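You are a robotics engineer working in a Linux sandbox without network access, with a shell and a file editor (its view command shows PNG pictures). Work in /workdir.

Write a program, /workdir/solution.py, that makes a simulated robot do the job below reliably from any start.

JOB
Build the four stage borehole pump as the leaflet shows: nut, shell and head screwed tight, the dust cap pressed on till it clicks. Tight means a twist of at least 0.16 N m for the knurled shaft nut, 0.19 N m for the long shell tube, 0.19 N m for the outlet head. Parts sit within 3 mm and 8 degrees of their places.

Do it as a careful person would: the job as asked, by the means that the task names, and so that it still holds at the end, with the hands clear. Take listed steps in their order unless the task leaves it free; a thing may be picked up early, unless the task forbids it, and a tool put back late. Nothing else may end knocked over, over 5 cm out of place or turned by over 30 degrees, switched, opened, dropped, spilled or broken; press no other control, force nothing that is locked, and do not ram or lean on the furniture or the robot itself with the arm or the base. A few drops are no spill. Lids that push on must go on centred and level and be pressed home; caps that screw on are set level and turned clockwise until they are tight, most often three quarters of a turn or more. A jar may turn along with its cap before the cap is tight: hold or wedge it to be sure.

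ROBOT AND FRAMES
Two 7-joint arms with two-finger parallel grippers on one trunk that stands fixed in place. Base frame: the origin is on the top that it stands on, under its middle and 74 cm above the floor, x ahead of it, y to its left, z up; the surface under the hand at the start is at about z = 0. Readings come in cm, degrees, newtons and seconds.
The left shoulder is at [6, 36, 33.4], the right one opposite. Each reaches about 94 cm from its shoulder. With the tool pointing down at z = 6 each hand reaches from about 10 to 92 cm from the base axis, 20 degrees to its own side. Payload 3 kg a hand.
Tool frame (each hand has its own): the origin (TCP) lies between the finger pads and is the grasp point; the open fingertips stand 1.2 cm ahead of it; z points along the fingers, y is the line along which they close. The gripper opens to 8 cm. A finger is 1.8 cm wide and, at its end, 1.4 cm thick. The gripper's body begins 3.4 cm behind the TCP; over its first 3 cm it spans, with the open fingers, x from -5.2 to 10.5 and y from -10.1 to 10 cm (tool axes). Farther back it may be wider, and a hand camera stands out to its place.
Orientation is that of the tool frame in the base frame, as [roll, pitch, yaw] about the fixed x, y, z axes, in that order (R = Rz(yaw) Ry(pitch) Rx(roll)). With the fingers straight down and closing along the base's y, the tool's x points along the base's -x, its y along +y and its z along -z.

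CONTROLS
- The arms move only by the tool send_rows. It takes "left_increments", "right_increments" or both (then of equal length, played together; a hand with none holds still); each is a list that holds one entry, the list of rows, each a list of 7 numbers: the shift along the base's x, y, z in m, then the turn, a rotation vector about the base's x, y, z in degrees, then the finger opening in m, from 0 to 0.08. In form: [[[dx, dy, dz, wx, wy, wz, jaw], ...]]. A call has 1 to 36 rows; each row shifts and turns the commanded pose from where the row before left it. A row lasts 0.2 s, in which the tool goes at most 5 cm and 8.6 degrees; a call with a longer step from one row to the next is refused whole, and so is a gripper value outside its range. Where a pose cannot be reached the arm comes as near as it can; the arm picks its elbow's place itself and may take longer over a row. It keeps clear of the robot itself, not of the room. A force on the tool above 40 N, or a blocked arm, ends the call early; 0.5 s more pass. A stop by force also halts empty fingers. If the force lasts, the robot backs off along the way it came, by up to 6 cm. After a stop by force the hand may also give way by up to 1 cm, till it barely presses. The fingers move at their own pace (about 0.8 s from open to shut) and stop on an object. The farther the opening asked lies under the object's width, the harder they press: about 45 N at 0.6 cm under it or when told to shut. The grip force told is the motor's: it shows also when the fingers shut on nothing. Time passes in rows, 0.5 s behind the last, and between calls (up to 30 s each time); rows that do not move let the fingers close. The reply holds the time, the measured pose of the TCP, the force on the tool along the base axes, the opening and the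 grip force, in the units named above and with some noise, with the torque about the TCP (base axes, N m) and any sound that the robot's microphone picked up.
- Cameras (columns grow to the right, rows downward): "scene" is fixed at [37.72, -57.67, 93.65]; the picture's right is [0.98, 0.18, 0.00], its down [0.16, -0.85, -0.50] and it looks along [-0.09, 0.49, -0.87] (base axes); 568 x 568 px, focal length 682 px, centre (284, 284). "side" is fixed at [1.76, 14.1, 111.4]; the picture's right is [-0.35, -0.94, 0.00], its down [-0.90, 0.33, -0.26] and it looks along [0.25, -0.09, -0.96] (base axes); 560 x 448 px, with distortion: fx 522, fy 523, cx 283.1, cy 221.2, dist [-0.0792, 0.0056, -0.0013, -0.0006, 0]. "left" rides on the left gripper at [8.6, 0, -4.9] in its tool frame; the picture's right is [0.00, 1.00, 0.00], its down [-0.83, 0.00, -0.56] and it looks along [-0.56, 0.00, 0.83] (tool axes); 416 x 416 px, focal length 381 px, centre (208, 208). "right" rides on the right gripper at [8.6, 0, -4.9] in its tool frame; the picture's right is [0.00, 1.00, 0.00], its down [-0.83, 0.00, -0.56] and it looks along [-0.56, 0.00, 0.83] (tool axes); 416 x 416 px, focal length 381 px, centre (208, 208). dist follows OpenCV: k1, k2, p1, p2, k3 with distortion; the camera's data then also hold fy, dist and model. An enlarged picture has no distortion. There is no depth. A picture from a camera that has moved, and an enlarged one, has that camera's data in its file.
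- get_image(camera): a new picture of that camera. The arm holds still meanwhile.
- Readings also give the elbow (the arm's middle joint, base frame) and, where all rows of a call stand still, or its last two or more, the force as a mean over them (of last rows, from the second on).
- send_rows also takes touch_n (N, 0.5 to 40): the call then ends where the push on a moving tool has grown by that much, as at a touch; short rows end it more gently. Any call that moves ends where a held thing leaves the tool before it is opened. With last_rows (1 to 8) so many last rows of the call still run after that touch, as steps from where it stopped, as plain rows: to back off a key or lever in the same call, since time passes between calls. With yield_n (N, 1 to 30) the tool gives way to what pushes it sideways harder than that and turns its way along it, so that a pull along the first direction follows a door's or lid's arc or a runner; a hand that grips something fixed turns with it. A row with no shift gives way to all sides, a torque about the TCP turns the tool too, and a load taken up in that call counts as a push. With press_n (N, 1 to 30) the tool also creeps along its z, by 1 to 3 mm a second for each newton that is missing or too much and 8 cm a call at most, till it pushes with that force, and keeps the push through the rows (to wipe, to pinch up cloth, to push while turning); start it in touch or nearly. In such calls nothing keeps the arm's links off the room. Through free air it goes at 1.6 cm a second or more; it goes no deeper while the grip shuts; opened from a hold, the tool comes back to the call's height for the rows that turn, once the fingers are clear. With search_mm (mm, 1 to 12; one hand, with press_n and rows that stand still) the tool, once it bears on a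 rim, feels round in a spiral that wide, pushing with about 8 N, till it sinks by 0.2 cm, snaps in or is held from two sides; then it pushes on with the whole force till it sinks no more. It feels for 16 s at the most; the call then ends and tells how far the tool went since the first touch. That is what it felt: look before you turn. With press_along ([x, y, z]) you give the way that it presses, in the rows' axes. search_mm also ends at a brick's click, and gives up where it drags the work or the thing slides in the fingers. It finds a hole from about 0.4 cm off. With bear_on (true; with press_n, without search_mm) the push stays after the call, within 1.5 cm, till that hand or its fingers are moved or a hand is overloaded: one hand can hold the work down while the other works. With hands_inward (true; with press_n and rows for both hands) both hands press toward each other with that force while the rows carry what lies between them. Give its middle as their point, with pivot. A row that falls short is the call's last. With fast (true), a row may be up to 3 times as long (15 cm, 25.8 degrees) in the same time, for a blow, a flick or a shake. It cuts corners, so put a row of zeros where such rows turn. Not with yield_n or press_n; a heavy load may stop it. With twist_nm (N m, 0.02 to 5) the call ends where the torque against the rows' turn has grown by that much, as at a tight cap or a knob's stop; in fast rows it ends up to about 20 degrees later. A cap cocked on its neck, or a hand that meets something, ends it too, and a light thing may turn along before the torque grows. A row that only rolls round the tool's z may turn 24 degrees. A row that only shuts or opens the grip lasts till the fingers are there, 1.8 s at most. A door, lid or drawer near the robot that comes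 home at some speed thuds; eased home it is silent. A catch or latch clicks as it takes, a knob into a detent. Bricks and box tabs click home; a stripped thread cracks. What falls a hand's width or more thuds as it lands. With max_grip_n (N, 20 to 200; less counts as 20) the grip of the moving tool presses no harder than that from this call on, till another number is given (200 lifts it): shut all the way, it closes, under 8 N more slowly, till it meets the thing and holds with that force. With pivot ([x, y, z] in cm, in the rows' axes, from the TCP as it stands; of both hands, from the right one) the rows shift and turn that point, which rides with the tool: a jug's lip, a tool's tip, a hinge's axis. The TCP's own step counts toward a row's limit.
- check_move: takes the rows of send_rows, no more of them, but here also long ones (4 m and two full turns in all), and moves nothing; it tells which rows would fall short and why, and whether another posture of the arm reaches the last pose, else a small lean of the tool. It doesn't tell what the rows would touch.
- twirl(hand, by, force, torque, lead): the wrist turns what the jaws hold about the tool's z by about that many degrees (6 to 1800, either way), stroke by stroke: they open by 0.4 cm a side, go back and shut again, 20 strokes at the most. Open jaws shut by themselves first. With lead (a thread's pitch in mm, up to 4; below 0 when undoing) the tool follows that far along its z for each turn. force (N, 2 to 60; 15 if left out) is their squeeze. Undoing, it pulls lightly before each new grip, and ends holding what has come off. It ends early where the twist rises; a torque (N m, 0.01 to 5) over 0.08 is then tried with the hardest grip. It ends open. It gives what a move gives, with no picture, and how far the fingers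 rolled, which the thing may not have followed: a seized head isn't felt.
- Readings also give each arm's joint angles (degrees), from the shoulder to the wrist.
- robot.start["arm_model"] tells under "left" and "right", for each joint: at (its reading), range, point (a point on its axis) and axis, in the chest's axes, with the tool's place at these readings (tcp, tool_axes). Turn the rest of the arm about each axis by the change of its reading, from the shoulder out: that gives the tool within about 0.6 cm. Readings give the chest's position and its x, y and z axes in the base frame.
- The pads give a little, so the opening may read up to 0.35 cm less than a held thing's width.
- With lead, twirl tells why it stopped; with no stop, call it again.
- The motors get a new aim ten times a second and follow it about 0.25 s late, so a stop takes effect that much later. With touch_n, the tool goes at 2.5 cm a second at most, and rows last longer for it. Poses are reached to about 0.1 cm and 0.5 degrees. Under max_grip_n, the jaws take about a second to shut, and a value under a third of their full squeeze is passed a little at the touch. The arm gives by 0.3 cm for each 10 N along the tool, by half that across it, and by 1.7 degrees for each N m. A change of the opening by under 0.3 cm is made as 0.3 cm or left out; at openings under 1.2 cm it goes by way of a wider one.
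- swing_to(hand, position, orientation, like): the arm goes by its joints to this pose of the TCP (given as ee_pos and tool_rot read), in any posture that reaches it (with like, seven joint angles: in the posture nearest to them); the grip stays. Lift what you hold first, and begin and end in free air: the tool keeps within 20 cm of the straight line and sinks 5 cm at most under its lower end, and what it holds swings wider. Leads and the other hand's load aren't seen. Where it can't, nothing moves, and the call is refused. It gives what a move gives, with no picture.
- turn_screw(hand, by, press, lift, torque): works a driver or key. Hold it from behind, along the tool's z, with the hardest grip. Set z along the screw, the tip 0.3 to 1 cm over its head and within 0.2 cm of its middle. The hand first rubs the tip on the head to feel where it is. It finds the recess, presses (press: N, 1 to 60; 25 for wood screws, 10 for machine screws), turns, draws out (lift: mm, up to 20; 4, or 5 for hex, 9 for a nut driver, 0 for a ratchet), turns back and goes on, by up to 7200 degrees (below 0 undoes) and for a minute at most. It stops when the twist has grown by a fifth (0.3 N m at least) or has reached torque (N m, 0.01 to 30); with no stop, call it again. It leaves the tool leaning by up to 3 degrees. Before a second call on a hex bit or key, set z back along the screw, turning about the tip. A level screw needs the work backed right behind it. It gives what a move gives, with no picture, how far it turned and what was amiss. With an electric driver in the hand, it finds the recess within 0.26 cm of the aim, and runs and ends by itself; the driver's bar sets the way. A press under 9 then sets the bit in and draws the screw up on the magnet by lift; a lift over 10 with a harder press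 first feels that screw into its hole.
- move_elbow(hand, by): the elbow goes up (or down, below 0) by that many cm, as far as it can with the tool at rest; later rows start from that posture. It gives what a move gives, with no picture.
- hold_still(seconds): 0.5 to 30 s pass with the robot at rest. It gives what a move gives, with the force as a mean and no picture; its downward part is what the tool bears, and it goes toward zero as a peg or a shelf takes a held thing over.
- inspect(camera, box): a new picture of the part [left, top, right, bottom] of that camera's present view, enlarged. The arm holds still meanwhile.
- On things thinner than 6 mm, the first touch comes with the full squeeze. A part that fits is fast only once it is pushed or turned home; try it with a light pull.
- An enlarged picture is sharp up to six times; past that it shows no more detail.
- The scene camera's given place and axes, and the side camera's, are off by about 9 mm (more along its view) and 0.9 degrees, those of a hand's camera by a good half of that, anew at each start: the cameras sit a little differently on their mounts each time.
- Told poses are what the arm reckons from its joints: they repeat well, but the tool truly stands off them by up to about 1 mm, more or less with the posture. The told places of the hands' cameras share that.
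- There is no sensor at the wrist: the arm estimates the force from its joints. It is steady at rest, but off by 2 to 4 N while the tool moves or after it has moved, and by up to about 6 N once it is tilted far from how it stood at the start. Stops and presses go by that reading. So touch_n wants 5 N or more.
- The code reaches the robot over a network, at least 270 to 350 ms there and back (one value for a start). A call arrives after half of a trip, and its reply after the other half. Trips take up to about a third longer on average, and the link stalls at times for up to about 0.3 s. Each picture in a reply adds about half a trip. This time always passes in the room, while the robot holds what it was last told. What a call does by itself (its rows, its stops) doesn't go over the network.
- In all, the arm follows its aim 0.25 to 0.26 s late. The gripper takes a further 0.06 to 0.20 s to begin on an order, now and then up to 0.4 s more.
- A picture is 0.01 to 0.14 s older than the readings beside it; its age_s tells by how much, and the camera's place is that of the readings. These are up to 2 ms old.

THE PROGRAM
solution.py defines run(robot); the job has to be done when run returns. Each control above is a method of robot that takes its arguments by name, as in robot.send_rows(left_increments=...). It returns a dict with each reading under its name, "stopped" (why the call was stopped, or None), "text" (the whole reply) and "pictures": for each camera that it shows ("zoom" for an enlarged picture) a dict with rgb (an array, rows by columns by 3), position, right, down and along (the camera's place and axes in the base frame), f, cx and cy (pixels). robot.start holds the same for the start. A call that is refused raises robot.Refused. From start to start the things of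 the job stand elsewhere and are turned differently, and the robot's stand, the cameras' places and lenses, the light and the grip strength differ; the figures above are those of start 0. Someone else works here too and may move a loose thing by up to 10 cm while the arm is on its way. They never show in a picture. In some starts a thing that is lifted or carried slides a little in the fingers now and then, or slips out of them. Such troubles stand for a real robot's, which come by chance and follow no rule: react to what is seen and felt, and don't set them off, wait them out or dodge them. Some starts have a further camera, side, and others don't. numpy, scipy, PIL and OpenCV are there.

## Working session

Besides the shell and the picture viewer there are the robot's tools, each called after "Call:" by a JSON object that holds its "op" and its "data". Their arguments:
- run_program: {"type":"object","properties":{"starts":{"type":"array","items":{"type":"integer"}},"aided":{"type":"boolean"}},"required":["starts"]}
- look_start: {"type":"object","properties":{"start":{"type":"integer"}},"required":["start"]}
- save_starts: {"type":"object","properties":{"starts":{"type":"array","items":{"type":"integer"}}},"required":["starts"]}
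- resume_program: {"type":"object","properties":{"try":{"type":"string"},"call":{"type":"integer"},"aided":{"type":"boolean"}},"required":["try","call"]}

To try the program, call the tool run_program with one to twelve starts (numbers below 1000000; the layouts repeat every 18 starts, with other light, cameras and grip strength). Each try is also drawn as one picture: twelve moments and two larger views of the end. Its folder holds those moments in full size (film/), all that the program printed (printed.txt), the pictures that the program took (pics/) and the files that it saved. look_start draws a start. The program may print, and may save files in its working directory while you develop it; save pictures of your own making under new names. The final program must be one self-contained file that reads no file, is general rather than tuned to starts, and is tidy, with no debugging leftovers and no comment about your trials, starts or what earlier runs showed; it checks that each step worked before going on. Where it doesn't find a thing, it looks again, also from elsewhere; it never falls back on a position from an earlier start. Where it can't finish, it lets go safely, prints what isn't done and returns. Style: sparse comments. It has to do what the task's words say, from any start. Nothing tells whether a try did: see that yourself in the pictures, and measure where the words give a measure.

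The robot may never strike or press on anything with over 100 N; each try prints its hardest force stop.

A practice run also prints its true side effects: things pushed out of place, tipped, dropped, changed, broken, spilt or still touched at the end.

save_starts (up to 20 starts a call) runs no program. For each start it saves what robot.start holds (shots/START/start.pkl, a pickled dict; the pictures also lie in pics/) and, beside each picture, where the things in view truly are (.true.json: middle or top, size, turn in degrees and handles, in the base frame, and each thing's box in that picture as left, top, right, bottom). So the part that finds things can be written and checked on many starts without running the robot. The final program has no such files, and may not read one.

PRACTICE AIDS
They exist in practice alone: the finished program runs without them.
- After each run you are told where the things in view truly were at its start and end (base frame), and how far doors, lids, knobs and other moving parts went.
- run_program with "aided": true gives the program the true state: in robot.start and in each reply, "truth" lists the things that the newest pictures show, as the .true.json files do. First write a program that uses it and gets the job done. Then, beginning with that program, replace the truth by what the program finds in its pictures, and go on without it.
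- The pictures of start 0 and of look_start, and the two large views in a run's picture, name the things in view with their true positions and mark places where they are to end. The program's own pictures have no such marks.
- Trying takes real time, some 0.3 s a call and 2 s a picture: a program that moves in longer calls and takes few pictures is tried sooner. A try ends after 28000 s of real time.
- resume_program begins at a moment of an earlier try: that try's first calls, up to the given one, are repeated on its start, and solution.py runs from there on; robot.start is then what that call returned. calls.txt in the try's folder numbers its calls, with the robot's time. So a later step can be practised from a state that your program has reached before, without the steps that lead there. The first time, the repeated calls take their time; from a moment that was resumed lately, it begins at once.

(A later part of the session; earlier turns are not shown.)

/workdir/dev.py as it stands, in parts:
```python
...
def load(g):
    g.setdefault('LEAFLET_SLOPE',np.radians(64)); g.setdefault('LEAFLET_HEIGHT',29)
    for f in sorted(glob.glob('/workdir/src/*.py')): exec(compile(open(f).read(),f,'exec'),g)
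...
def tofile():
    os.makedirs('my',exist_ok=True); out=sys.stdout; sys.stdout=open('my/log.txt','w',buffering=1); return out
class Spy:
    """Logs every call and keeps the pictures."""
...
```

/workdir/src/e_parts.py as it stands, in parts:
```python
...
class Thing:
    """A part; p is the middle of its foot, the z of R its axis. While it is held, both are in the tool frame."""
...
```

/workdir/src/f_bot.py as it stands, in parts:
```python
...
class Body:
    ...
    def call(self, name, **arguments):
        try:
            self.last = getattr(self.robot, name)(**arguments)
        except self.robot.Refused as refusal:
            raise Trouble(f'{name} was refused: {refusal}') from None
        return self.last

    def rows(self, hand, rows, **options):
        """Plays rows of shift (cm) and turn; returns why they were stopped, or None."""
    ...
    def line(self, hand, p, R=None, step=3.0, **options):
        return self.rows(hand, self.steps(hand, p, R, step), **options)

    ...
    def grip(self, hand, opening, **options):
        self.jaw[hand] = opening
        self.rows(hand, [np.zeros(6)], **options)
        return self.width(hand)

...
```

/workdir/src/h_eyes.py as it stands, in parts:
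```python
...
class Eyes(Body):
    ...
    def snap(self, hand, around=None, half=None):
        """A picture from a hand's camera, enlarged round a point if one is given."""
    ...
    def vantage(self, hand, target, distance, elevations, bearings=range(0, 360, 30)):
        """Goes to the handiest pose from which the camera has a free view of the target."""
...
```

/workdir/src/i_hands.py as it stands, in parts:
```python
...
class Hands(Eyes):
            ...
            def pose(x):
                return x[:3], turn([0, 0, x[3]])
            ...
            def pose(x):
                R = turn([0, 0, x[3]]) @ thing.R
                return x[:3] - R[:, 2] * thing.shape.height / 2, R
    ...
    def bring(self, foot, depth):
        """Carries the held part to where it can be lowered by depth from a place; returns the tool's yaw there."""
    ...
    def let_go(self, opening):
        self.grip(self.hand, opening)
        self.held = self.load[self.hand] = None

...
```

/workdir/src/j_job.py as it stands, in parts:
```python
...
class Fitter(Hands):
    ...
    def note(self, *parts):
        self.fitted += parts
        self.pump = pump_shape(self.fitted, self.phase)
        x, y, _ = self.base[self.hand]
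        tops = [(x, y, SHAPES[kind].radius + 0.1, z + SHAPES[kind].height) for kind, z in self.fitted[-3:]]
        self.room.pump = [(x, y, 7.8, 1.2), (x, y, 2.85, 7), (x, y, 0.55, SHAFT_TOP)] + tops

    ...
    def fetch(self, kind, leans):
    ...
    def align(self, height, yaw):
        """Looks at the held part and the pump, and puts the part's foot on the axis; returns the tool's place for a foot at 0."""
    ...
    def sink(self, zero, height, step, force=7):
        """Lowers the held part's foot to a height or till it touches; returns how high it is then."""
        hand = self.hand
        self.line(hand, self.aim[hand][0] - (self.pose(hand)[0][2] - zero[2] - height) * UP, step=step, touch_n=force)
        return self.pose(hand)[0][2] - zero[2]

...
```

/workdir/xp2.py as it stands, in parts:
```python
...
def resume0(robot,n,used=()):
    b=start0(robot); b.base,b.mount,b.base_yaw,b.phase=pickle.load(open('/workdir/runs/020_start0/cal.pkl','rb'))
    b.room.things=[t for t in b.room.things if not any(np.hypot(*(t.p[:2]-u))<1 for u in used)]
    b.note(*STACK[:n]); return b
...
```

```bash
cd /workdir; grep -v "^  \[\|>> stopped in\|   loose\|^located" runs/022_start0/my/log.txt | cut -c1-320 | tail -60; grep -A3 twirl runs/022_start0/my/log.txt | cut -c1-300; grep -B1 -A22 "== aside" runs/022_start0/my/log.txt | cut -c1-200
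```

```text
== aside tube [27.9 34.1  2.7] (np.float64(0.7096001479434118), 'left', np.float64(19.999999999999996), 45)
in hand tube [ 0.02  0.   -0.   -0.31  0.23 -0.  ] 0.74
== diffuser [19.4 36.   0. ] 3.22 ('right', 320, 45) [26. 63. 51. 99.  2. 26. 92.]
amiss barred
== diffuser [19.3 35.9  0. ] 3.13 ('right', 150, -20) [ 41.  56.  42.  87. -20.  43. -68.]
amiss barred
== diffuser [19.4 35.9  0. ] 3.68 ('right', 170, -20) [ 42.  63.  47.  76. -25.  57. -86.]
amiss barred
== diffuser [19.4 36.   0. ] 3.73 ('right', 340, 45) [34. 67. 47. 79.  3. 52. 78.]
in hand diffuser [ 0.14 -0.03  0.    0.06 -0.46  0.  ] 0.73
pump [0.08 0.07 0.  ] 0.62
lowered diffuser seat 14.8 low 15.15 at 15.05 False
measured diffuser [ 0.03 -0.   -0.02  0.01 -0.01 -0.02  0.37 -0.04 -0.69] 0.68
    TRUE diffuser plate [38.5, 4.0, 15.2] 115.0 0
== bearing [14. 19.  0.] 1.18 ('right', 340, 20) [ 36.  29.  39. 128.   4.  28.  88.]
in hand bearing [ 0.09 -0.03 -0.01  0.03 -0.92 -0.01] 0.64
pump [ 0.06  0.03 -0.01] 0.67
lowered bearing seat 15.600000000000001 low 15.95 at 15.93 False
measured bearing [ 0.04 -0.01 -0.04 -0.03  0.   -0.03  0.09  0.08 -0.51] 0.69
    TRUE top bearing [38.5, 4.0, 16.2] 109.0 0
== nut [40.8 -8.4  0. ] 0.18 ('right', 70, 0) [ 39.  11.  -1. 148.   0.  21. -32.]
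in hand nut [-0.05 -0.02 -0.   -0.15  0.86  0.  ] 0.84
pump [ 0.02 -0.04 -0.01] 0.67
reached 17.916386750291455
    TRUE {'name': 'knurled shaft nut', 'centre': [38.5, 4.0, 18.4], 'size': [2.5, 2.5, 1.2], 'yaw': -118.0, 'tilt': 0, 'foot_top_z': [17.8, 19.0]}
    TRUE {'name': 'top bearing', 'centre': [38.5, 4.0, 16.2], 'size': [4.7, 4.7, 1.4], 'yaw': 109.0, 'tilt': 0, 'foot_top_z': [15.5, 16.9]}
    TRUE {'name': 'diffuser plate', 'centre': [38.5, 4.0, 15.2], 'size': [4.9, 4.9, 1.0], 'yaw': 115.0, 'tilt': 0, 'foot_top_z': [14.7, 15.7]}
      >> fingers rolled: 1010.0
      >> strokes: 7
z [ 0.01  0.07 17.51]
    TRUE {'name': 'knurled shaft nut', 'centre': [38.5, 4.0, 18.1], 'size': [2.5, 2.5, 1.2], 'yaw': -43.0, 'tilt': 0, 'foot_top_z': [17.5, 18.7]}
    TRUE {'name': 'top bearing', 'centre': [38.5, 4.0, 16.2], 'size': [4.7, 4.7, 1.4], 'yaw': 109.0, 'tilt': 0, 'foot_top_z': [15.5, 16.9]}
    TRUE {'name': 'diffuser plate', 'centre': [38.5, 4.0, 15.2], 'size': [4.9, 4.9, 1.0], 'yaw': 115.0, 'tilt': 0, 'foot_top_z': [14.7, 15.7]}
      >> fingers rolled: 890.0
      >> strokes: 6
z [ 0.03  0.08 17.17]
    TRUE {'name': 'knurled shaft nut', 'centre': [38.5, 4.0, 17.8], 'size': [2.5, 2.5, 1.2], 'yaw': 161.0, 'tilt': 0, 'foot_top_z': [17.2, 18.4]}
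    TRUE {'name': 'top bearing', 'centre': [38.5, 4.0, 16.2], 'size': [4.7, 4.7, 1.4], 'yaw': 109.0, 'tilt': 0, 'foot_top_z': [15.5, 16.9]}
    TRUE {'name': 'diffuser plate', 'centre': [38.5, 4.0, 15.2], 'size': [4.9, 4.9, 1.0], 'yaw': 115.0, 'tilt': 0, 'foot_top_z': [14.7, 15.7]}
      >> fingers rolled: 274.0
      >> strokes: 4
      >> stopped: the twist at the wrist rose to the torque asked for
z [ 0.03  0.02 16.96]
    TRUE {'name': 'knurled shaft nut', 'centre': [38.5, 4.0, 17.7], 'size': [2.5, 2.5, 1.2], 'yaw': -114.0, 'tilt': 0, 'foot_top_z': [17.1, 18.3]}
    TRUE {'name': 'top bearing', 'centre': [38.5, 4.0, 16.2], 'size': [4.7, 4.7, 1.4], 'yaw': 109.0, 'tilt': 0, 'foot_top_z': [15.5, 16.9]}
    TRUE {'name': 'diffuser plate', 'centre': [38.5, 4.0, 15.2], 'size': [4.9, 4.9, 1.0], 'yaw': 115.0, 'tilt': 0, 'foot_top_z': [14.7, 15.7]}
  [126] 1038.8 twirl r  {'by': 1080, 'force': 15, 'torque': 0.22, 'lead': 1.25} -> [38.47, 3.98, 18.89] [179.1, -0.3, 129.1] F[0.2, -2.2, -0.7] Tz0.22 w3.82 0.0
      >> fingers rolled: 1010.0
      >> strokes: 7
z [ 0.01  0.07 17.51]
--
  [129] 1104.4 twirl r  {'by': 1080, 'force': 15, 'torque': 0.22, 'lead': 1.25} -> [38.49, 3.99, 18.55] [179.4, 0.7, 138.3] F[1.8, -0.9, -2.6] Tz0.13 w3.78 0.2
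      >> fingers rolled: 890.0
      >> strokes: 6
z [ 0.03  0.08 17.17]
--
  [132] 1142.3 twirl r  {'by': 1080, 'force': 15, 'torque': 0.22, 'lead': 1.25} -> [38.49, 3.93, 18.34] [-179.4, 0.2, -90.6] F[0.6, -0.7, -2.8] Tz0.37 w3.58 0.0
      >> fingers rolled: 274.0
      >> strokes: 4
      >> stopped: the twist at the wrist rose to the torque asked for
== aside tube [27.9 34.1  2.7] (np.float64(0.7096001479434118), 'left', np.float64(19.999999999999996), 45)
  [1] 752.6 swing_to r dq 1  -> [36.08, -61.33, 41.57] [-179.9, 0.1, 139.9] F[1.7, -1.2, -0.9] Tz0.29 w2.78 0.0
  [2] 753.9 send_rows l n1 d[0.0, 0.0, 0.0] w[0.0, 0.0, 0.0] j7.3  -> [44.61, 36.02, 57.98] [177.6, 6.5, 159.7] F[-0.7, 1.1, 0.0] Tz-0.07 w7.32 0.0
  [3] 756.6 swing_to l dq 0  -> [43.49, 39.76, 8.95] [-179.8, -45.0, -160.1] F[0.0, 1.1, 0.9] Tz0.17 w7.32 0.2
  [4] 758.0 hold_still l  {'seconds': 0.5} -> [43.48, 39.75, 8.96] [-179.8, -45.1, -160.1] F[-0.4, 0.1, -0.2] Tz0.1 w7.32 0.0
  [5] inspect left diffuser
located tube [34.23 36.34  2.75  0.06] 0.74
  [6] check every row is in reach
  [7] 762.6 send_rows l n7 d[-4.29, -1.55, -4.61] w[-0.0, 0.0, 0.1] j7.3 {'touch_n': 9} -> [39.2, 38.19, 4.31] [-179.8, -45.1, -160.1] F[-1.7, 1.3, 0.1] Tz0.11 w7.32 0.0
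  [8] 764.0 send_rows l n3 d[0.0, -0.0, -1.5] w[0.0, -0.0, -0.0] j7.3 {'touch_n': 9} -> [39.22, 38.22, 2.77] [-179.8, -45.1, -160.1] F[-0.9, 1.2, -0.7] Tz0.08 w7.32 0.1
  [9] 765.2 send_rows l n1 d[-0.01, -0.03, 0.05] w[0.1, -0.0, 0.0] j7.3  -> [39.25, 38.13, 2.89] [-179.8, -45.0, -160.1] F[-1.6, 0.2, -0.6] Tz-0.07 w7.32 0.1
  [10] 766.3 send_rows l n1 d[-0.03, 0.05, -0.05] w[0.1, 0.0, 0.0] j7.3  -> [39.24, 38.26, 2.77] [179.5, -45.0, -159.6] F[-1.1, 1.6, -0.3] Tz0.11 w7.32 0.0
  [11] 767.4 send_rows l n1 d[-0.02, -0.06, 0.05] w[-0.3, -0.1, 0.0] j7.3  -> [39.15, 38.13, 2.89] [-179.7, -45.0, -160.2] F[-0.4, 3.2, -0.2] Tz0.08 w7.32 0.0
  [12] 769.2 send_rows l n1 d[0.0, 0.0, 0.0] w[0.0, 0.0, 0.0] j0.0 {'max_grip_n': 200} -> [39.14, 38.14, 2.87] [-179.8, -45.1, -160.1] F[-0.4, 2.4, 0.9] Tz0.03 w5.42 45.1
  [13] 770.7 send_rows l n3 d[0.0, 0.0, 1.5] w[0.0, 0.0, 0.0] j0.0  -> [39.19, 38.13, 4.32] [-179.8, -44.9, -160.1] F[-2.2, 1.6, -4.7] Tz-0.09 w5.42 45.1
  [14] 772.5 send_rows l n5 d[4.34, 1.59, 4.56] w[0.0, 0.0, 0.0] j0.0  -> [43.59, 39.79, 8.98] [-179.8, -44.8, -160.1] F[-1.1, 0.9, -3.9] Tz-0.12 w5.42 45.2
  [15] 779.4 swing_to l dq 2  -> [44.1, 37.27, 19.96] [-179.9, 45.3, 0.3] F[-0.5, 1.1, -2.6] Tz-0.01 w5.42 45.4
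  [16] 780.9 send_rows l n3 d[1.94, 6.73, -3.0] w[0.0, 0.0, 0.0] j0.0  -> [46.08, 44.03, 16.93] [-179.9, 45.2, 0.3] F[-0.9, 1.0, -3.1] Tz0.07 w5.42 44.9
  [17] 782.3 hold_still l  {'seconds': 0.5} -> [46.07, 43.98, 16.97] [-179.9, 45.1, 0.3] F[-1.1, 0.6, -2.4] Tz0.03 w5.42 45.3
  [18] get_image left diffuser
   loose [ 0.01  0.   -0.01 -0.34  0.26 -0.  ] 0.75
in hand tube [ 0.02  0.   -0.   -0.31  0.23 -0.  ] 0.74
  [19] 784.3 send_rows l n2 d[0.01, -0.02, -3.99] w[0.2, 0.2, -0.1] j0.0  -> [46.13, 44.02, 13.0] [-179.8, 45.2, 0.3] F[-2.4, 1.0, -3.0] Tz0.19 w5.42 45.4
```

View /workdir/runs/022_start0/film.png

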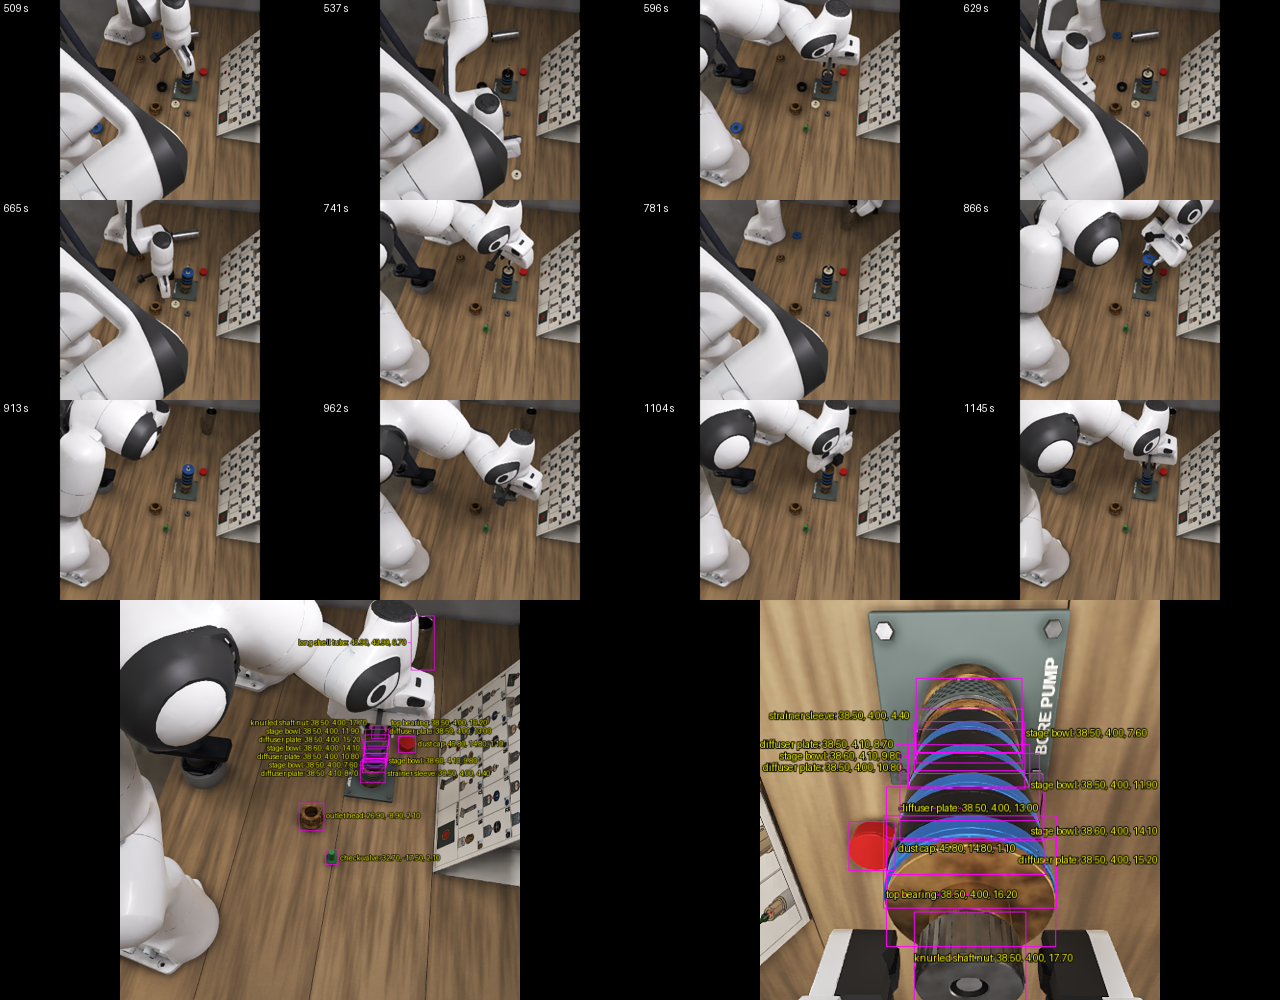

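```bash
cd /workdir; tail -3 runs/022_start0/calls.txt
cat >> xp2.py <<'E'
def tr(b,name):
    for t in b.robot.truth or []:
        if name in t['name']: print('    TRUE',t['name'],t['centre'],t['yaw'],t['tilt'],t.get('foot_top_z'))
E
cat > solution.py <<'E'
import sys; sys.path.insert(0,'/workdir')
import dev; dev.load(globals()); exec(open('/workdir/xp2.py').read())
def run(robot):
    con=dev.tofile(); robot=dev.Spy(robot,calls=700,seconds=1500)
    b=resume0(robot,14); h=b.hand='right'
    for tq in (0.22,0.22,0.3,0.3,0.4,0.5,0.7,1.0,1.5):
        r=b.call('twirl',hand=h,by=120,force=20,torque=tq,lead=1.25); b.snap(h); tr(b,'nut')
E
```

```text
540 1142.3 s twirl
541 1143.7 s hold_still
542 1144.2 s get_image
```

Call:
{"op": "resume_program", "data": {"try": "022_start0", "call": 542, "aided": true}}

```text
start 0: the program ran to its end; ended at 1327 s after 27 calls; force stops 0; side effects: none; picture: runs/023_start0/film.png
truly, at the start (base frame, cm): strainer sleeve middle [25.7, 20.9, 1.4], turned -80.0 degrees; stage bowl middle [11.4, -8.1, 0.8], turned 74.0 degrees; stage impeller middle [47.3, -5.7, 0.9], turned 15.0 degrees; diffuser plate middle [19.4, 36.0, 0.5], turned 58.0 degrees; stage bowl middle [27.6, 3.3, 0.8], turned -58.0 degrees; stage impeller middle [37.9, -36.4, 0.9], turned -25.0 degrees; diffuser plate middle [36.2, 25.2, 0.5], turned 114.0 degrees; stage bowl middle [35.1, 14.2, 0.8], turned 64.0 degrees; stage impeller middle [27.2, -25.3, 0.9], turned 167.0 degrees; diffuser plate middle [3.7, -21.6, 0.5], turned -147.0 degrees; stage bowl middle [11.3, 6.8, 0.8], turned -146.0 degrees; stage impeller middle [35.0, -4.5, 0.9], turned -165.0 degrees; diffuser plate middle [41.3, -17.5, 0.5], turned -23.0 degrees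; top bearing middle [14.0, 19.0, 0.7], turned 58.0 degrees; check valve middle [32.7, -17.5, 2.1], turned -96.0 degrees; knurled shaft nut middle [40.8, -8.4, 0.6], turned -108.0 degrees
truly, at the end (base frame, cm): strainer sleeve middle [38.5, 4.0, 4.4], turned -68.0 degrees; stage bowl middle [38.6, 4.1, 9.8], turned 132.0 degrees; diffuser plate middle [38.5, 4.0, 15.2], turned 115.0 degrees; stage bowl middle [38.5, 4.0, 14.1], turned -38.0 degrees; diffuser plate middle [38.5, 4.0, 10.8], turned 94.0 degrees; stage bowl middle [38.5, 4.0, 7.6], turned 24.0 degrees; diffuser plate middle [38.5, 4.0, 13.0], turned -67.0 degrees; stage bowl middle [38.5, 4.0, 11.9], turned -176.0 degrees; stage impeller middle [38.5, 4.0, 14.7], turned -150.0 degrees; diffuser plate middle [38.5, 4.1, 8.7], turned -14.0 degrees; top bearing middle [38.4, 4.0, 16.2], turned 118.0 degrees; check valve middle [32.7, -17.5, 2.1], turned -96.0 degrees; knurled shaft nut middle [38.5, 4.0, 17.7], turned -118.0 degrees; long shell tube middle [45.9, 43.9, 6.7], turned 0.0 degrees; outlet head middle [26.9, -8.9, 2.1], turned 41.0 degrees; dust cap middle [45.8, 14.8, 1.1], turned 10.0 degrees
```

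```bash
cd /workdir; grep -v "hold_still\|get_image" runs/023_start0/my/log.txt | cut -c1-220
```

```text
  [1] 1156.7 twirl r  {'by': 120, 'force': 20, 'torque': 0.22, 'lead': 1.25} -> [38.49, 3.99, 18.34] [-179.7, -0.3, -93.4] F[1.4, -0.1, -1.8] Tz0.35 w3.58 0.1
      >> fingers rolled: 1.0
      >> strokes: 2
      >> stopped: the twist at the wrist rose to the torque asked for
    TRUE knurled shaft nut [38.5, 4.0, 17.7] -117.0 0 [17.1, 18.3]
  [4] 1171.3 twirl r  {'by': 120, 'force': 20, 'torque': 0.22, 'lead': 1.25} -> [38.49, 3.99, 18.33] [-179.8, -0.3, -95.8] F[0.3, -1.8, -1.3] Tz0.37 w3.58 0.0
      >> fingers rolled: 2.0
      >> strokes: 2
      >> stopped: the twist at the wrist rose to the torque asked for
    TRUE knurled shaft nut [38.5, 4.0, 17.7] -118.0 0 [17.1, 18.3]
  [7] 1185.9 twirl r  {'by': 120, 'force': 20, 'torque': 0.3, 'lead': 1.25} -> [38.52, 4.03, 18.3] [-179.9, -0.3, -99.3] F[1.5, -2.2, -0.9] Tz0.23 w3.62 0.0
      >> fingers rolled: 1.0
      >> strokes: 2
      >> stopped: the twist at the wrist rose to the torque asked for
    TRUE knurled shaft nut [38.5, 4.0, 17.7] -118.0 0 [17.1, 18.3]
  [10] 1202.9 twirl r  {'by': 120, 'force': 20, 'torque': 0.3, 'lead': 1.25} -> [38.56, 4.02, 18.29] [-180.0, -0.2, -144.6] F[1.8, -0.9, -2.8] Tz0.26 w3.62 0.1
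      >> fingers rolled: 43.0
      >> strokes: 2
      >> stopped: the twist at the wrist rose to the torque asked for
    TRUE knurled shaft nut [38.5, 4.0, 17.7] -118.0 0 [17.1, 18.3]
  [13] 1222.5 twirl r  {'by': 120, 'force': 20, 'torque': 0.4, 'lead': 1.25} -> [38.45, 4.01, 18.29] [180.0, 0.1, 155.6] F[0.7, 0.3, -2.0] Tz0.31 w3.64 0.1
      >> fingers rolled: 120.0
      >> strokes: 2
    TRUE knurled shaft nut [38.5, 4.0, 17.7] -118.0 0 [17.1, 18.3]
  [16] 1248.4 twirl r  {'by': 120, 'force': 20, 'torque': 0.5, 'lead': 1.25} -> [38.56, 3.97, 18.24] [180.0, 0.2, 155.7] F[1.4, -1.5, -2.3] Tz0.33 w3.84 0.0
      >> fingers rolled: 120.0
      >> strokes: 2
    TRUE knurled shaft nut [38.5, 4.0, 17.7] -118.0 0 [17.1, 18.3]
  [19] 1273.6 twirl r  {'by': 120, 'force': 20, 'torque': 0.7, 'lead': 1.25} -> [38.5, 4.0, 18.19] [-180.0, 0.2, 156.1] F[1.4, -0.1, -1.9] Tz0.06 w3.85 0.1
      >> fingers rolled: 120.0
      >> strokes: 2
    TRUE knurled shaft nut [38.5, 4.0, 17.7] -118.0 0 [17.1, 18.3]
  [22] 1299.5 twirl r  {'by': 120, 'force': 20, 'torque': 1.0, 'lead': 1.25} -> [38.46, 4.0, 18.14] [-180.0, 0.3, 156.4] F[0.3, -0.8, -1.5] Tz0.22 w3.85 0.0
      >> fingers rolled: 120.0
      >> strokes: 2
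    TRUE knurled shaft nut [38.5, 4.0, 17.7] -118.0 0 [17.1, 18.3]
  [25] 1325.1 twirl r  {'by': 120, 'force': 20, 'torque': 1.5, 'lead': 1.25} -> [38.5, 3.98, 18.11] [-180.0, 0.0, 156.7] F[1.2, -1.4, -0.9] Tz0.21 w3.84 0.0
      >> fingers rolled: 120.0
      >> strokes: 2
    TRUE knurled shaft nut [38.5, 4.0, 17.7] -118.0 0 [17.1, 18.3]
```

```bash
cd /workdir; cat > solution.py <<'E'
import sys; sys.path.insert(0,'/workdir')
import dev; dev.load(globals()); exec(open('/workdir/xp2.py').read())
def run(robot):
    con=dev.tofile(); robot=dev.Spy(robot,calls=700,seconds=1500)
    b=resume0(robot,14); h=b.hand='right'
    b.snap(h); tr(b,'nut')
    b.grip(h,0,max_grip_n=200)
    for i in range(8):
        b.rows(h,[[0,0,0,0,0,-1]]*(1 if i<5 else 8)); b.snap(h); tr(b,'nut')
    b.grip(h,4); b.snap(h); tr(b,'nut'); b.grip(h,0)
    for i in range(8):
        b.rows(h,[[0,0,0,0,0,1]]*(1 if i<5 else 6)); b.snap(h); tr(b,'nut')
    for tq in (.3,.45):
        b.grip(h,4); b.grip(h,0)
        b.rows(h,[[0,0,0,0,0,-2]]*30,twist_nm=tq); b.snap(h); tr(b,'nut')
    b.grip(h,4)
    for tq in (0.3,0.4,0.5):
        r=b.call('twirl',hand=h,by=120,force=45,torque=tq,lead=1.25); b.snap(h); tr(b,'nut')
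E
```

```text
(no output)
```

Call:
{"op": "resume_program", "data": {"try": "022_start0", "call": 542, "aided": true}}

```text
start 0: the program ran to its end; ended at 1271 s after 75 calls; force stops 0; side effects: none; picture: runs/024_start0/film.png
truly, at the start (base frame, cm): strainer sleeve middle [25.7, 20.9, 1.4], turned -80.0 degrees; stage bowl middle [11.4, -8.1, 0.8], turned 74.0 degrees; stage impeller middle [47.3, -5.7, 0.9], turned 15.0 degrees; diffuser plate middle [19.4, 36.0, 0.5], turned 58.0 degrees; stage bowl middle [27.6, 3.3, 0.8], turned -58.0 degrees; stage impeller middle [37.9, -36.4, 0.9], turned -25.0 degrees; diffuser plate middle [36.2, 25.2, 0.5], turned 114.0 degrees; stage bowl middle [35.1, 14.2, 0.8], turned 64.0 degrees; stage impeller middle [27.2, -25.3, 0.9], turned 167.0 degrees; diffuser plate middle [3.7, -21.6, 0.5], turned -147.0 degrees; stage bowl middle [11.3, 6.8, 0.8], turned -146.0 degrees; stage impeller middle [35.0, -4.5, 0.9], turned -165.0 degrees; diffuser plate middle [41.3, -17.5, 0.5], turned -23.0 degrees; top bearing middle [14.0, 19.0, 0.7], turned 58.0 degrees; check valve middle [32.7, -17.5, 2.1], turned -96.0 degrees; knurled shaft nut middle [40.8, -8.4, 0.6], turned -108.0 degrees
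truly, at the end (base frame, cm): strainer sleeve middle [38.5, 4.0, 4.4], turned -68.0 degrees; stage bowl middle [38.6, 4.1, 9.8], turned 132.0 degrees; diffuser plate middle [38.5, 4.0, 15.2], turned 115.0 degrees; stage bowl middle [38.5, 4.0, 14.1], turned -38.0 degrees; diffuser plate middle [38.5, 4.0, 10.8], turned 94.0 degrees; stage bowl middle [38.5, 4.0, 7.6], turned 24.0 degrees; diffuser plate middle [38.5, 4.0, 13.0], turned -67.0 degrees; stage bowl middle [38.5, 4.0, 11.9], turned -176.0 degrees; diffuser plate middle [38.5, 4.1, 8.7], turned -14.0 degrees; top bearing middle [38.4, 4.0, 16.2], turned 118.0 degrees; check valve middle [32.7, -17.5, 2.1], turned -96.0 degrees; knurled shaft nut middle [38.5, 4.0, 17.7], turned -118.0 degrees; long shell tube middle [45.9, 43.9, 6.7], turned 0.0 degrees; outlet head middle [26.9, -8.9, 2.1], turned 41.0 degrees; dust cap middle [45.8, 14.8, 1.1], turned 10.0 degrees; leaflet middle [63.4, 4.0, 13.3], turned -90.0 degrees
```

```bash
cd /workdir; grep -v "get_image" runs/024_start0/my/log.txt | cut -c1-220 | sed 's/send_rows r//; s/d\[0.0, 0.0, 0.0\]//; s/hold_still r  {.seconds.: 0.5}/hs/; s/knurled shaft nut//'
```

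```text
  [1] 1145.6 hold_still l  {'seconds': 0.5} -> [44.61, 35.98, 57.96] [177.6, 6.6, 159.9] F[-1.8, -0.9, -1.9] Tz-0.21 w7.32 0.0
    TRUE  [38.5, 4.0, 17.7] -113.0 0 [17.1, 18.3]
  [3] 1147.6  n1  w[0.0, 0.0, 0.0] j0.0 {'max_grip_n': 200} -> [38.49, 3.98, 18.33] [-179.5, -0.4, -90.3] F[0.5, -0.9, -2.4] Tz0.34 w2.24 44.4
  [4] 1148.7  n1  w[0.0, 0.0, -1.0] j0.0  -> [38.49, 3.98, 18.33] [-179.5, -0.4, -90.4] F[0.7, -1.0, -2.2] Tz0.6 w2.24 45.0
  [5] 1150.1 hs -> [38.49, 3.98, 18.33] [-179.5, -0.4, -90.5] F[0.7, -1.1, -2.3] Tz0.6 w2.24 45.0
    TRUE  [38.5, 4.0, 17.7] -113.0 0 [17.1, 18.3]
  [7] 1151.9  n1  w[0.0, 0.0, -1.0] j0.0  -> [38.49, 3.98, 18.33] [-179.4, -0.4, -91.5] F[1.2, -1.2, -2.3] Tz0.56 w2.24 45.6
  [8] 1153.2 hs -> [38.49, 3.98, 18.33] [-179.3, -0.5, -91.6] F[1.1, -0.9, -2.3] Tz0.58 w2.24 45.0
    TRUE  [38.5, 4.0, 17.7] -114.0 0 [17.1, 18.3]
  [10] 1154.9  n1  w[0.0, 0.0, -1.0] j0.0  -> [38.48, 3.98, 18.33] [-179.3, -0.5, -92.6] F[1.4, -0.5, -2.6] Tz0.64 w2.24 44.7
  [11] 1156.2 hs -> [38.48, 3.98, 18.33] [-179.2, -0.5, -92.6] F[1.3, -0.6, -2.4] Tz0.6 w2.24 44.5
    TRUE  [38.5, 4.0, 17.7] -115.0 0 [17.1, 18.3]
  [13] 1158.0  n1  w[0.0, 0.0, -1.0] j0.0  -> [38.48, 3.98, 18.33] [-179.1, -0.5, -93.7] F[1.1, 0.1, -2.9] Tz0.44 w2.24 45.2
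  [14] 1159.4 hs -> [38.48, 3.98, 18.33] [-179.0, -0.6, -93.7] F[1.2, -0.1, -3.0] Tz0.43 w2.24 44.9
    TRUE  [38.5, 4.0, 17.7] -116.0 0 [17.1, 18.3]
  [16] 1161.1  n1  w[0.0, 0.0, -1.0] j0.0  -> [38.48, 3.98, 18.33] [-179.3, -0.4, -94.5] F[1.4, 0.3, -2.8] Tz0.63 w2.24 45.3
  [17] 1162.5 hs -> [38.48, 3.98, 18.33] [-179.3, -0.5, -94.6] F[1.4, -0.1, -2.8] Tz0.6 w2.24 45.1
    TRUE  [38.5, 4.0, 17.7] -117.0 0 [17.1, 18.3]
  [19] 1165.5  n8  w[0.0, 0.0, -8.0] j0.0  -> [38.5, 4.03, 18.33] [-179.4, -0.7, -101.8] F[0.9, -1.1, -1.5] Tz0.97 w2.3 45.2
  [20] 1166.9 hs -> [38.5, 4.03, 18.33] [-179.4, -0.7, -101.8] F[1.0, -1.4, -1.4] Tz0.94 w2.3 45.4
    TRUE  [38.5, 4.0, 17.7] -118.0 0 [17.1, 18.3]
  [22] 1170.2  n8  w[0.0, 0.0, -8.0] j0.0  -> [38.5, 4.02, 18.33] [-179.5, -0.6, -110.0] F[1.6, -1.1, -0.7] Tz0.76 w2.38 44.7
  [23] 1171.5 hs -> [38.5, 4.02, 18.33] [-179.5, -0.6, -110.0] F[1.5, -0.9, -0.8] Tz0.79 w2.38 44.7
    TRUE  [38.5, 4.0, 17.7] -118.0 0 [17.1, 18.3]
  [25] 1174.6  n8  w[0.0, 0.0, -8.0] j0.0  -> [38.51, 4.02, 18.33] [-179.6, -0.5, -118.4] F[1.9, -0.2, -2.0] Tz0.72 w2.4 45.0
  [26] 1176.0 hs -> [38.51, 4.02, 18.33] [-179.6, -0.5, -118.5] F[1.9, -0.2, -1.9] Tz0.75 w2.4 45.6
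    TRUE  [38.5, 4.0, 17.7] -118.0 0 [17.1, 18.3]
  [28] 1177.9  n1  w[0.0, 0.0, 0.0] j4.0  -> [38.51, 4.02, 18.32] [-179.6, -0.5, -119.0] F[1.7, 0.1, -1.9] Tz0.35 w4.0 0.0
  [29] 1179.5 hs -> [38.51, 4.02, 18.33] [-179.6, -0.5, -119.0] F[1.6, 0.0, -2.0] Tz0.33 w4.0 0.1
    TRUE  [38.5, 4.0, 17.7] -118.0 0 [17.1, 18.3]
  [31] 1181.6  n1  w[0.0, 0.0, 0.0] j0.0  -> [38.51, 4.02, 18.33] [-179.6, -0.5, -119.0] F[1.6, 0.1, -1.9] Tz0.34 w2.4 44.4
  [32] 1182.9  n1  w[0.0, 0.0, 1.0] j0.0  -> [38.5, 4.02, 18.33] [-179.5, -0.3, -118.5] F[1.6, -0.2, -2.0] Tz0.01 w2.4 44.8
  [33] 1184.3 hs -> [38.51, 4.02, 18.33] [-179.7, -0.2, -118.3] F[2.1, -0.8, -1.7] Tz0.08 w2.4 45.2
    TRUE  [38.5, 4.0, 17.7] -117.0 0 [17.1, 18.3]
  [35] 1186.1  n1  w[0.0, 0.0, 1.0] j0.0  -> [38.51, 4.02, 18.33] [-179.7, -0.5, -117.8] F[2.8, -0.4, -1.7] Tz0.01 w2.4 45.4
  [36] 1187.5 hs -> [38.51, 4.02, 18.33] [-179.9, -0.6, -117.7] F[2.3, -1.1, -1.3] Tz0.07 w2.4 44.8
    TRUE  [38.5, 4.0, 17.7] -117.0 0 [17.1, 18.3]
  [38] 1189.1  n1  w[0.0, 0.0, 1.0] j0.0  -> [38.5, 4.02, 18.33] [-179.6, -0.2, -116.5] F[2.2, -1.1, -1.6] Tz0.07 w2.4 44.9
  [39] 1190.7 hs -> [38.51, 4.02, 18.32] [-179.8, -0.2, -116.3] F[2.4, -0.9, -1.6] Tz0.12 w2.4 45.5
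    TRUE  [38.5, 4.0, 17.7] -116.0 0 [17.1, 18.3]
  [41] 1192.5  n1  w[0.0, 0.0, 1.0] j0.0  -> [38.51, 4.02, 18.32] [-179.8, -0.6, -115.8] F[2.4, -1.2, -1.6] Tz0.15 w2.4 44.9
  [42] 1193.8 hs -> [38.51, 4.02, 18.32] [-180.0, -0.6, -115.7] F[2.1, -1.6, -1.7] Tz0.23 w2.4 45.7
    TRUE  [38.5, 4.0, 17.7] -116.0 0 [17.1, 18.3]
  [44] 1195.5  n1  w[0.0, 0.0, 1.0] j0.0  -> [38.5, 4.02, 18.32] [-179.6, -0.3, -114.8] F[2.0, -1.5, -1.9] Tz-0.02 w2.4 44.9
  [45] 1196.9 hs -> [38.5, 4.02, 18.32] [-179.7, -0.3, -114.7] F[2.1, -1.4, -1.8] Tz0.01 w2.4 45.0
    TRUE  [38.5, 4.0, 17.7] -116.0 0 [17.1, 18.3]
  [47] 1199.6  n6  w[0.0, 0.0, 6.0] j0.0  -> [38.5, 4.02, 18.33] [-179.4, -0.5, -108.8] F[0.3, -0.2, -1.5] Tz0.13 w2.4 44.9
  [48] 1201.0 hs -> [38.5, 4.02, 18.33] [-179.1, -0.5, -108.7] F[0.5, -0.3, -1.6] Tz0.19 w2.4 44.9
    TRUE  [38.5, 4.0, 17.7] -111.0 0 [17.1, 18.3]
  [50] 1203.8  n6  w[0.0, 0.0, 6.0] j0.0  -> [38.49, 4.02, 18.33] [-179.3, -0.6, -102.6] F[0.7, -0.3, -2.0] Tz0.04 w2.4 44.9
  [51] 1205.2 hs -> [38.49, 4.02, 18.33] [-179.1, -0.5, -102.4] F[0.3, -0.7, -1.9] Tz0.12 w2.4 45.5
    TRUE  [38.5, 4.0, 17.7] -106.0 0 [17.1, 18.3]
  [53] 1207.9  n6  w[0.0, 0.0, 6.0] j0.0  -> [38.49, 4.02, 18.33] [-179.3, -0.4, -96.4] F[1.0, -0.8, -0.2] Tz0.04 w2.4 45.0
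  [54] 1209.2 hs -> [38.49, 4.02, 18.33] [-179.3, -0.4, -96.4] F[0.9, -1.0, -0.2] Tz0.05 w2.39 45.3
    TRUE  [38.5, 4.0, 17.7] -100.0 0 [17.1, 18.3]
  [56] 1211.1  n1  w[0.0, 0.0, 0.0] j4.0  -> [38.49, 4.02, 18.33] [-179.3, -0.4, -95.9] F[1.2, -1.1, -0.3] Tz0.21 w3.98 0.1
  [57] 1212.5  n1  w[0.0, 0.0, 0.0] j0.0  -> [38.49, 4.02, 18.32] [-179.3, -0.4, -95.9] F[1.0, -1.0, -0.3] Tz0.22 w2.39 44.8
  [58] 1214.0  n30  w[0.0, 0.0, -60.0] j0.0 {'twist_nm': 0.3} -> [38.49, 4.02, 18.32] [-179.2, -0.4, -98.1] F[0.5, -0.6, 0.0] Tz0.15 w2.39 44.5
      >> stopped in row 3 (right hand): the torque grew by the amount asked; the commanded pose is now the measured one
  [59] 1215.4 hs -> [38.49, 4.02, 18.32] [-179.2, -0.4, -98.1] F[0.6, -0.7, -0.1] Tz0.16 w2.39 45.3
    TRUE  [38.5, 4.0, 17.7] -102.0 0 [17.1, 18.3]
  [61] 1217.4  n1  w[0.0, 0.0, 0.0] j4.0  -> [38.49, 4.02, 18.32] [-179.2, -0.4, -98.0] F[0.6, -0.6, -0.1] Tz0.29 w3.98 0.2
  [62] 1218.9  n1  w[0.0, 0.0, 0.0] j0.0  -> [38.49, 4.03, 18.32] [-179.3, -0.4, -98.0] F[0.5, -0.6, 0.2] Tz0.29 w2.39 44.9
  [63] 1223.4  n30  w[0.0, 0.0, -60.0] j0.0 {'twist_nm': 0.45} -> [38.53, 4.01, 18.32] [-179.4, -0.5, -116.5] F[0.6, 0.9, -2.7] Tz0.12 w2.4 45.1
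      >> stopped in row 10 (right hand): the torque grew by the amount asked; the commanded pose is now the measured one
  [64] 1224.8 hs -> [38.53, 4.01, 18.32] [-179.4, -0.5, -116.5] F[0.6, 0.7, -2.6] Tz0.1 w2.4 45.0
    TRUE  [38.5, 4.0, 17.7] -118.0 0 [17.1, 18.3]
  [66] 1226.8  n1  w[0.0, 0.0, 0.0] j4.0  -> [38.53, 4.01, 18.31] [-179.4, -0.5, -116.0] F[0.6, 0.7, -2.7] Tz0.2 w4.0 0.0
  [67] 1240.5 twirl r  {'by': 120, 'force': 45, 'torque': 0.3, 'lead': 1.25} -> [38.56, 4.01, 18.3] [-179.6, -0.4, -137.6] F[0.2, -0.7, -1.0] Tz0.3 w3.74 0.0
      >> fingers rolled: 16.0
      >> strokes: 2
      >> stopped: the twist at the wrist rose to the torque asked for
  [68] 1242.0 hs -> [38.56, 4.01, 18.3] [-179.6, -0.4, -137.6] F[0.3, -0.7, -1.0] Tz0.29 w3.74 0.2
    TRUE  [38.5, 4.0, 17.7] -115.0 0 [17.1, 18.3]
  [70] 1254.8 twirl r  {'by': 120, 'force': 45, 'torque': 0.4, 'lead': 1.25} -> [38.6, 4.05, 18.32] [-179.8, -0.3, -142.0] F[1.0, 0.2, -2.2] Tz0.27 w3.55 0.1
      >> fingers rolled: 1.0
      >> strokes: 2
      >> stopped: the twist at the wrist rose to the torque asked for
  [71] 1256.2 hs -> [38.6, 4.05, 18.32] [-179.8, -0.3, -142.0] F[1.0, 0.3, -2.2] Tz0.28 w3.55 0.1
    TRUE  [38.5, 4.0, 17.7] -118.0 0 [17.1, 18.3]
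  [73] 1269.0 twirl r  {'by': 120, 'force': 45, 'torque': 0.5, 'lead': 1.25} -> [38.62, 4.07, 18.31] [-179.9, -0.3, -142.5] F[1.0, -0.6, -1.3] Tz0.23 w3.55 0.1
      >> fingers rolled: 1.0
      >> strokes: 2
      >> stopped: the twist at the wrist rose to the torque asked for
  [74] 1270.4 hs -> [38.62, 4.07, 18.31] [-179.9, -0.3, -142.5] F[1.0, -0.7, -1.2] Tz0.25 w3.55 0.1
    TRUE  [38.5, 4.0, 17.7] -118.0 0 [17.1, 18.3]
```

```bash
cd /workdir; cat > solution.py <<'E'
import sys; sys.path.insert(0,'/workdir')
import dev; dev.load(globals()); exec(open('/workdir/xp2.py').read())
def put(b,kind,rim,seat):
    b.robot.tag=kind
    b.fetch(kind,LEVEL); h=b.hand
    yaw=b.bring(b.base[h]+(rim+3)*UP,rim+3-seat); zero=b.align(rim+.5,yaw)
    for i in range(6):
        z=b.sink(zero,seat-.5,.2,6); print('reached',z); b.snap(h); tr(b,kind)
        if z<seat+1.2: break
        b.rows(h,[np.zeros(6)]*4,press_n=8,search_mm=3)
    return zero
def screw(b,kind,zero,lead):
    h=b.hand
    for i in range(4):
        r=b.call('twirl',hand=h,by=360,force=20,torque=0.3,lead=lead); print('z',b.pose(h)[0]-zero); b.snap(h); tr(b,kind)
        if 'stopped' in r['text']: break
    b.aim[h]=b.pose(h)
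    for i in range(2):
        b.grip(h,0); b.rows(h,[[0,0,0,0,0,-2]]*4); b.grip(h,GRIPS[kind][0]+1.2); b.snap(h); tr(b,kind)
    b.let_go(GRIPS[kind][0]+1.8); b.line(h,b.aim[h][0]+7*UP)
def run(robot):
    con=dev.tofile(); robot=dev.Spy(robot,calls=700,seconds=1500)
    b=resume0(robot,14); h=b.hand='right'
    b.room.things=[t for t in b.room.things if t.kind in('head','cap','valve')]+[Thing('tube',[46,44,0])]
    b.note(('nut',17.05)); b.line(h,b.aim[h][0]+6*UP)
    zero=put(b,'tube',18.3,5.8); screw(b,'tube',zero,1.5); b.note(('tube',5.8))
    zero=put(b,'head',19.3,18.4); screw(b,'head',zero,1.5); b.note(('head',18.4))
    for el in (50,30):
        b.vantage(b.hand,b.base[b.hand]+19*UP,22,(el,)); b.snap(b.hand)
E
```

```text
(no output)
```

Call:
{"op": "resume_program", "data": {"try": "022_start0", "call": 542, "aided": true}}

```text
start 0: the program ran to its end; ended at 1500 s after 101 calls; force stops 0; side effects: none; picture: runs/025_start0/film.png
truly, at the start (base frame, cm): strainer sleeve middle [25.7, 20.9, 1.4], turned -80.0 degrees; stage bowl middle [11.4, -8.1, 0.8], turned 74.0 degrees; stage impeller middle [47.3, -5.7, 0.9], turned 15.0 degrees; diffuser plate middle [19.4, 36.0, 0.5], turned 58.0 degrees; stage bowl middle [27.6, 3.3, 0.8], turned -58.0 degrees; stage impeller middle [37.9, -36.4, 0.9], turned -25.0 degrees; diffuser plate middle [36.2, 25.2, 0.5], turned 114.0 degrees; stage bowl middle [35.1, 14.2, 0.8], turned 64.0 degrees; stage impeller middle [27.2, -25.3, 0.9], turned 167.0 degrees; diffuser plate middle [3.7, -21.6, 0.5], turned -147.0 degrees; stage bowl middle [11.3, 6.8, 0.8], turned -146.0 degrees; stage impeller middle [35.0, -4.5, 0.9], turned -165.0 degrees; diffuser plate middle [41.3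, -17.5, 0.5], turned -23.0 degrees; top bearing middle [14.0, 19.0, 0.7], turned 58.0 degrees; check valve middle [32.7, -17.5, 2.1], turned -96.0 degrees; knurled shaft nut middle [40.8, -8.4, 0.6], turned -108.0 degrees
truly, at the end (base frame, cm): strainer sleeve middle [38.5, 4.0, 4.4], turned -68.0 degrees; stage bowl middle [38.6, 4.0, 9.8], turned 132.0 degrees; stage bowl middle [38.5, 4.0, 7.6], turned 24.0 degrees; top bearing middle [38.5, 4.0, 16.2], turned 118.0 degrees; check valve middle [32.7, -17.5, 2.1], turned -96.0 degrees; long shell tube middle [38.5, 4.0, 12.6], turned -49.0 degrees; outlet head middle [38.5, 4.0, 20.6], turned 65.0 degrees; dust cap middle [45.8, 14.8, 1.1], turned 10.0 degrees; leaflet middle [63.4, 4.0, 13.3], turned -90.0 degrees
```

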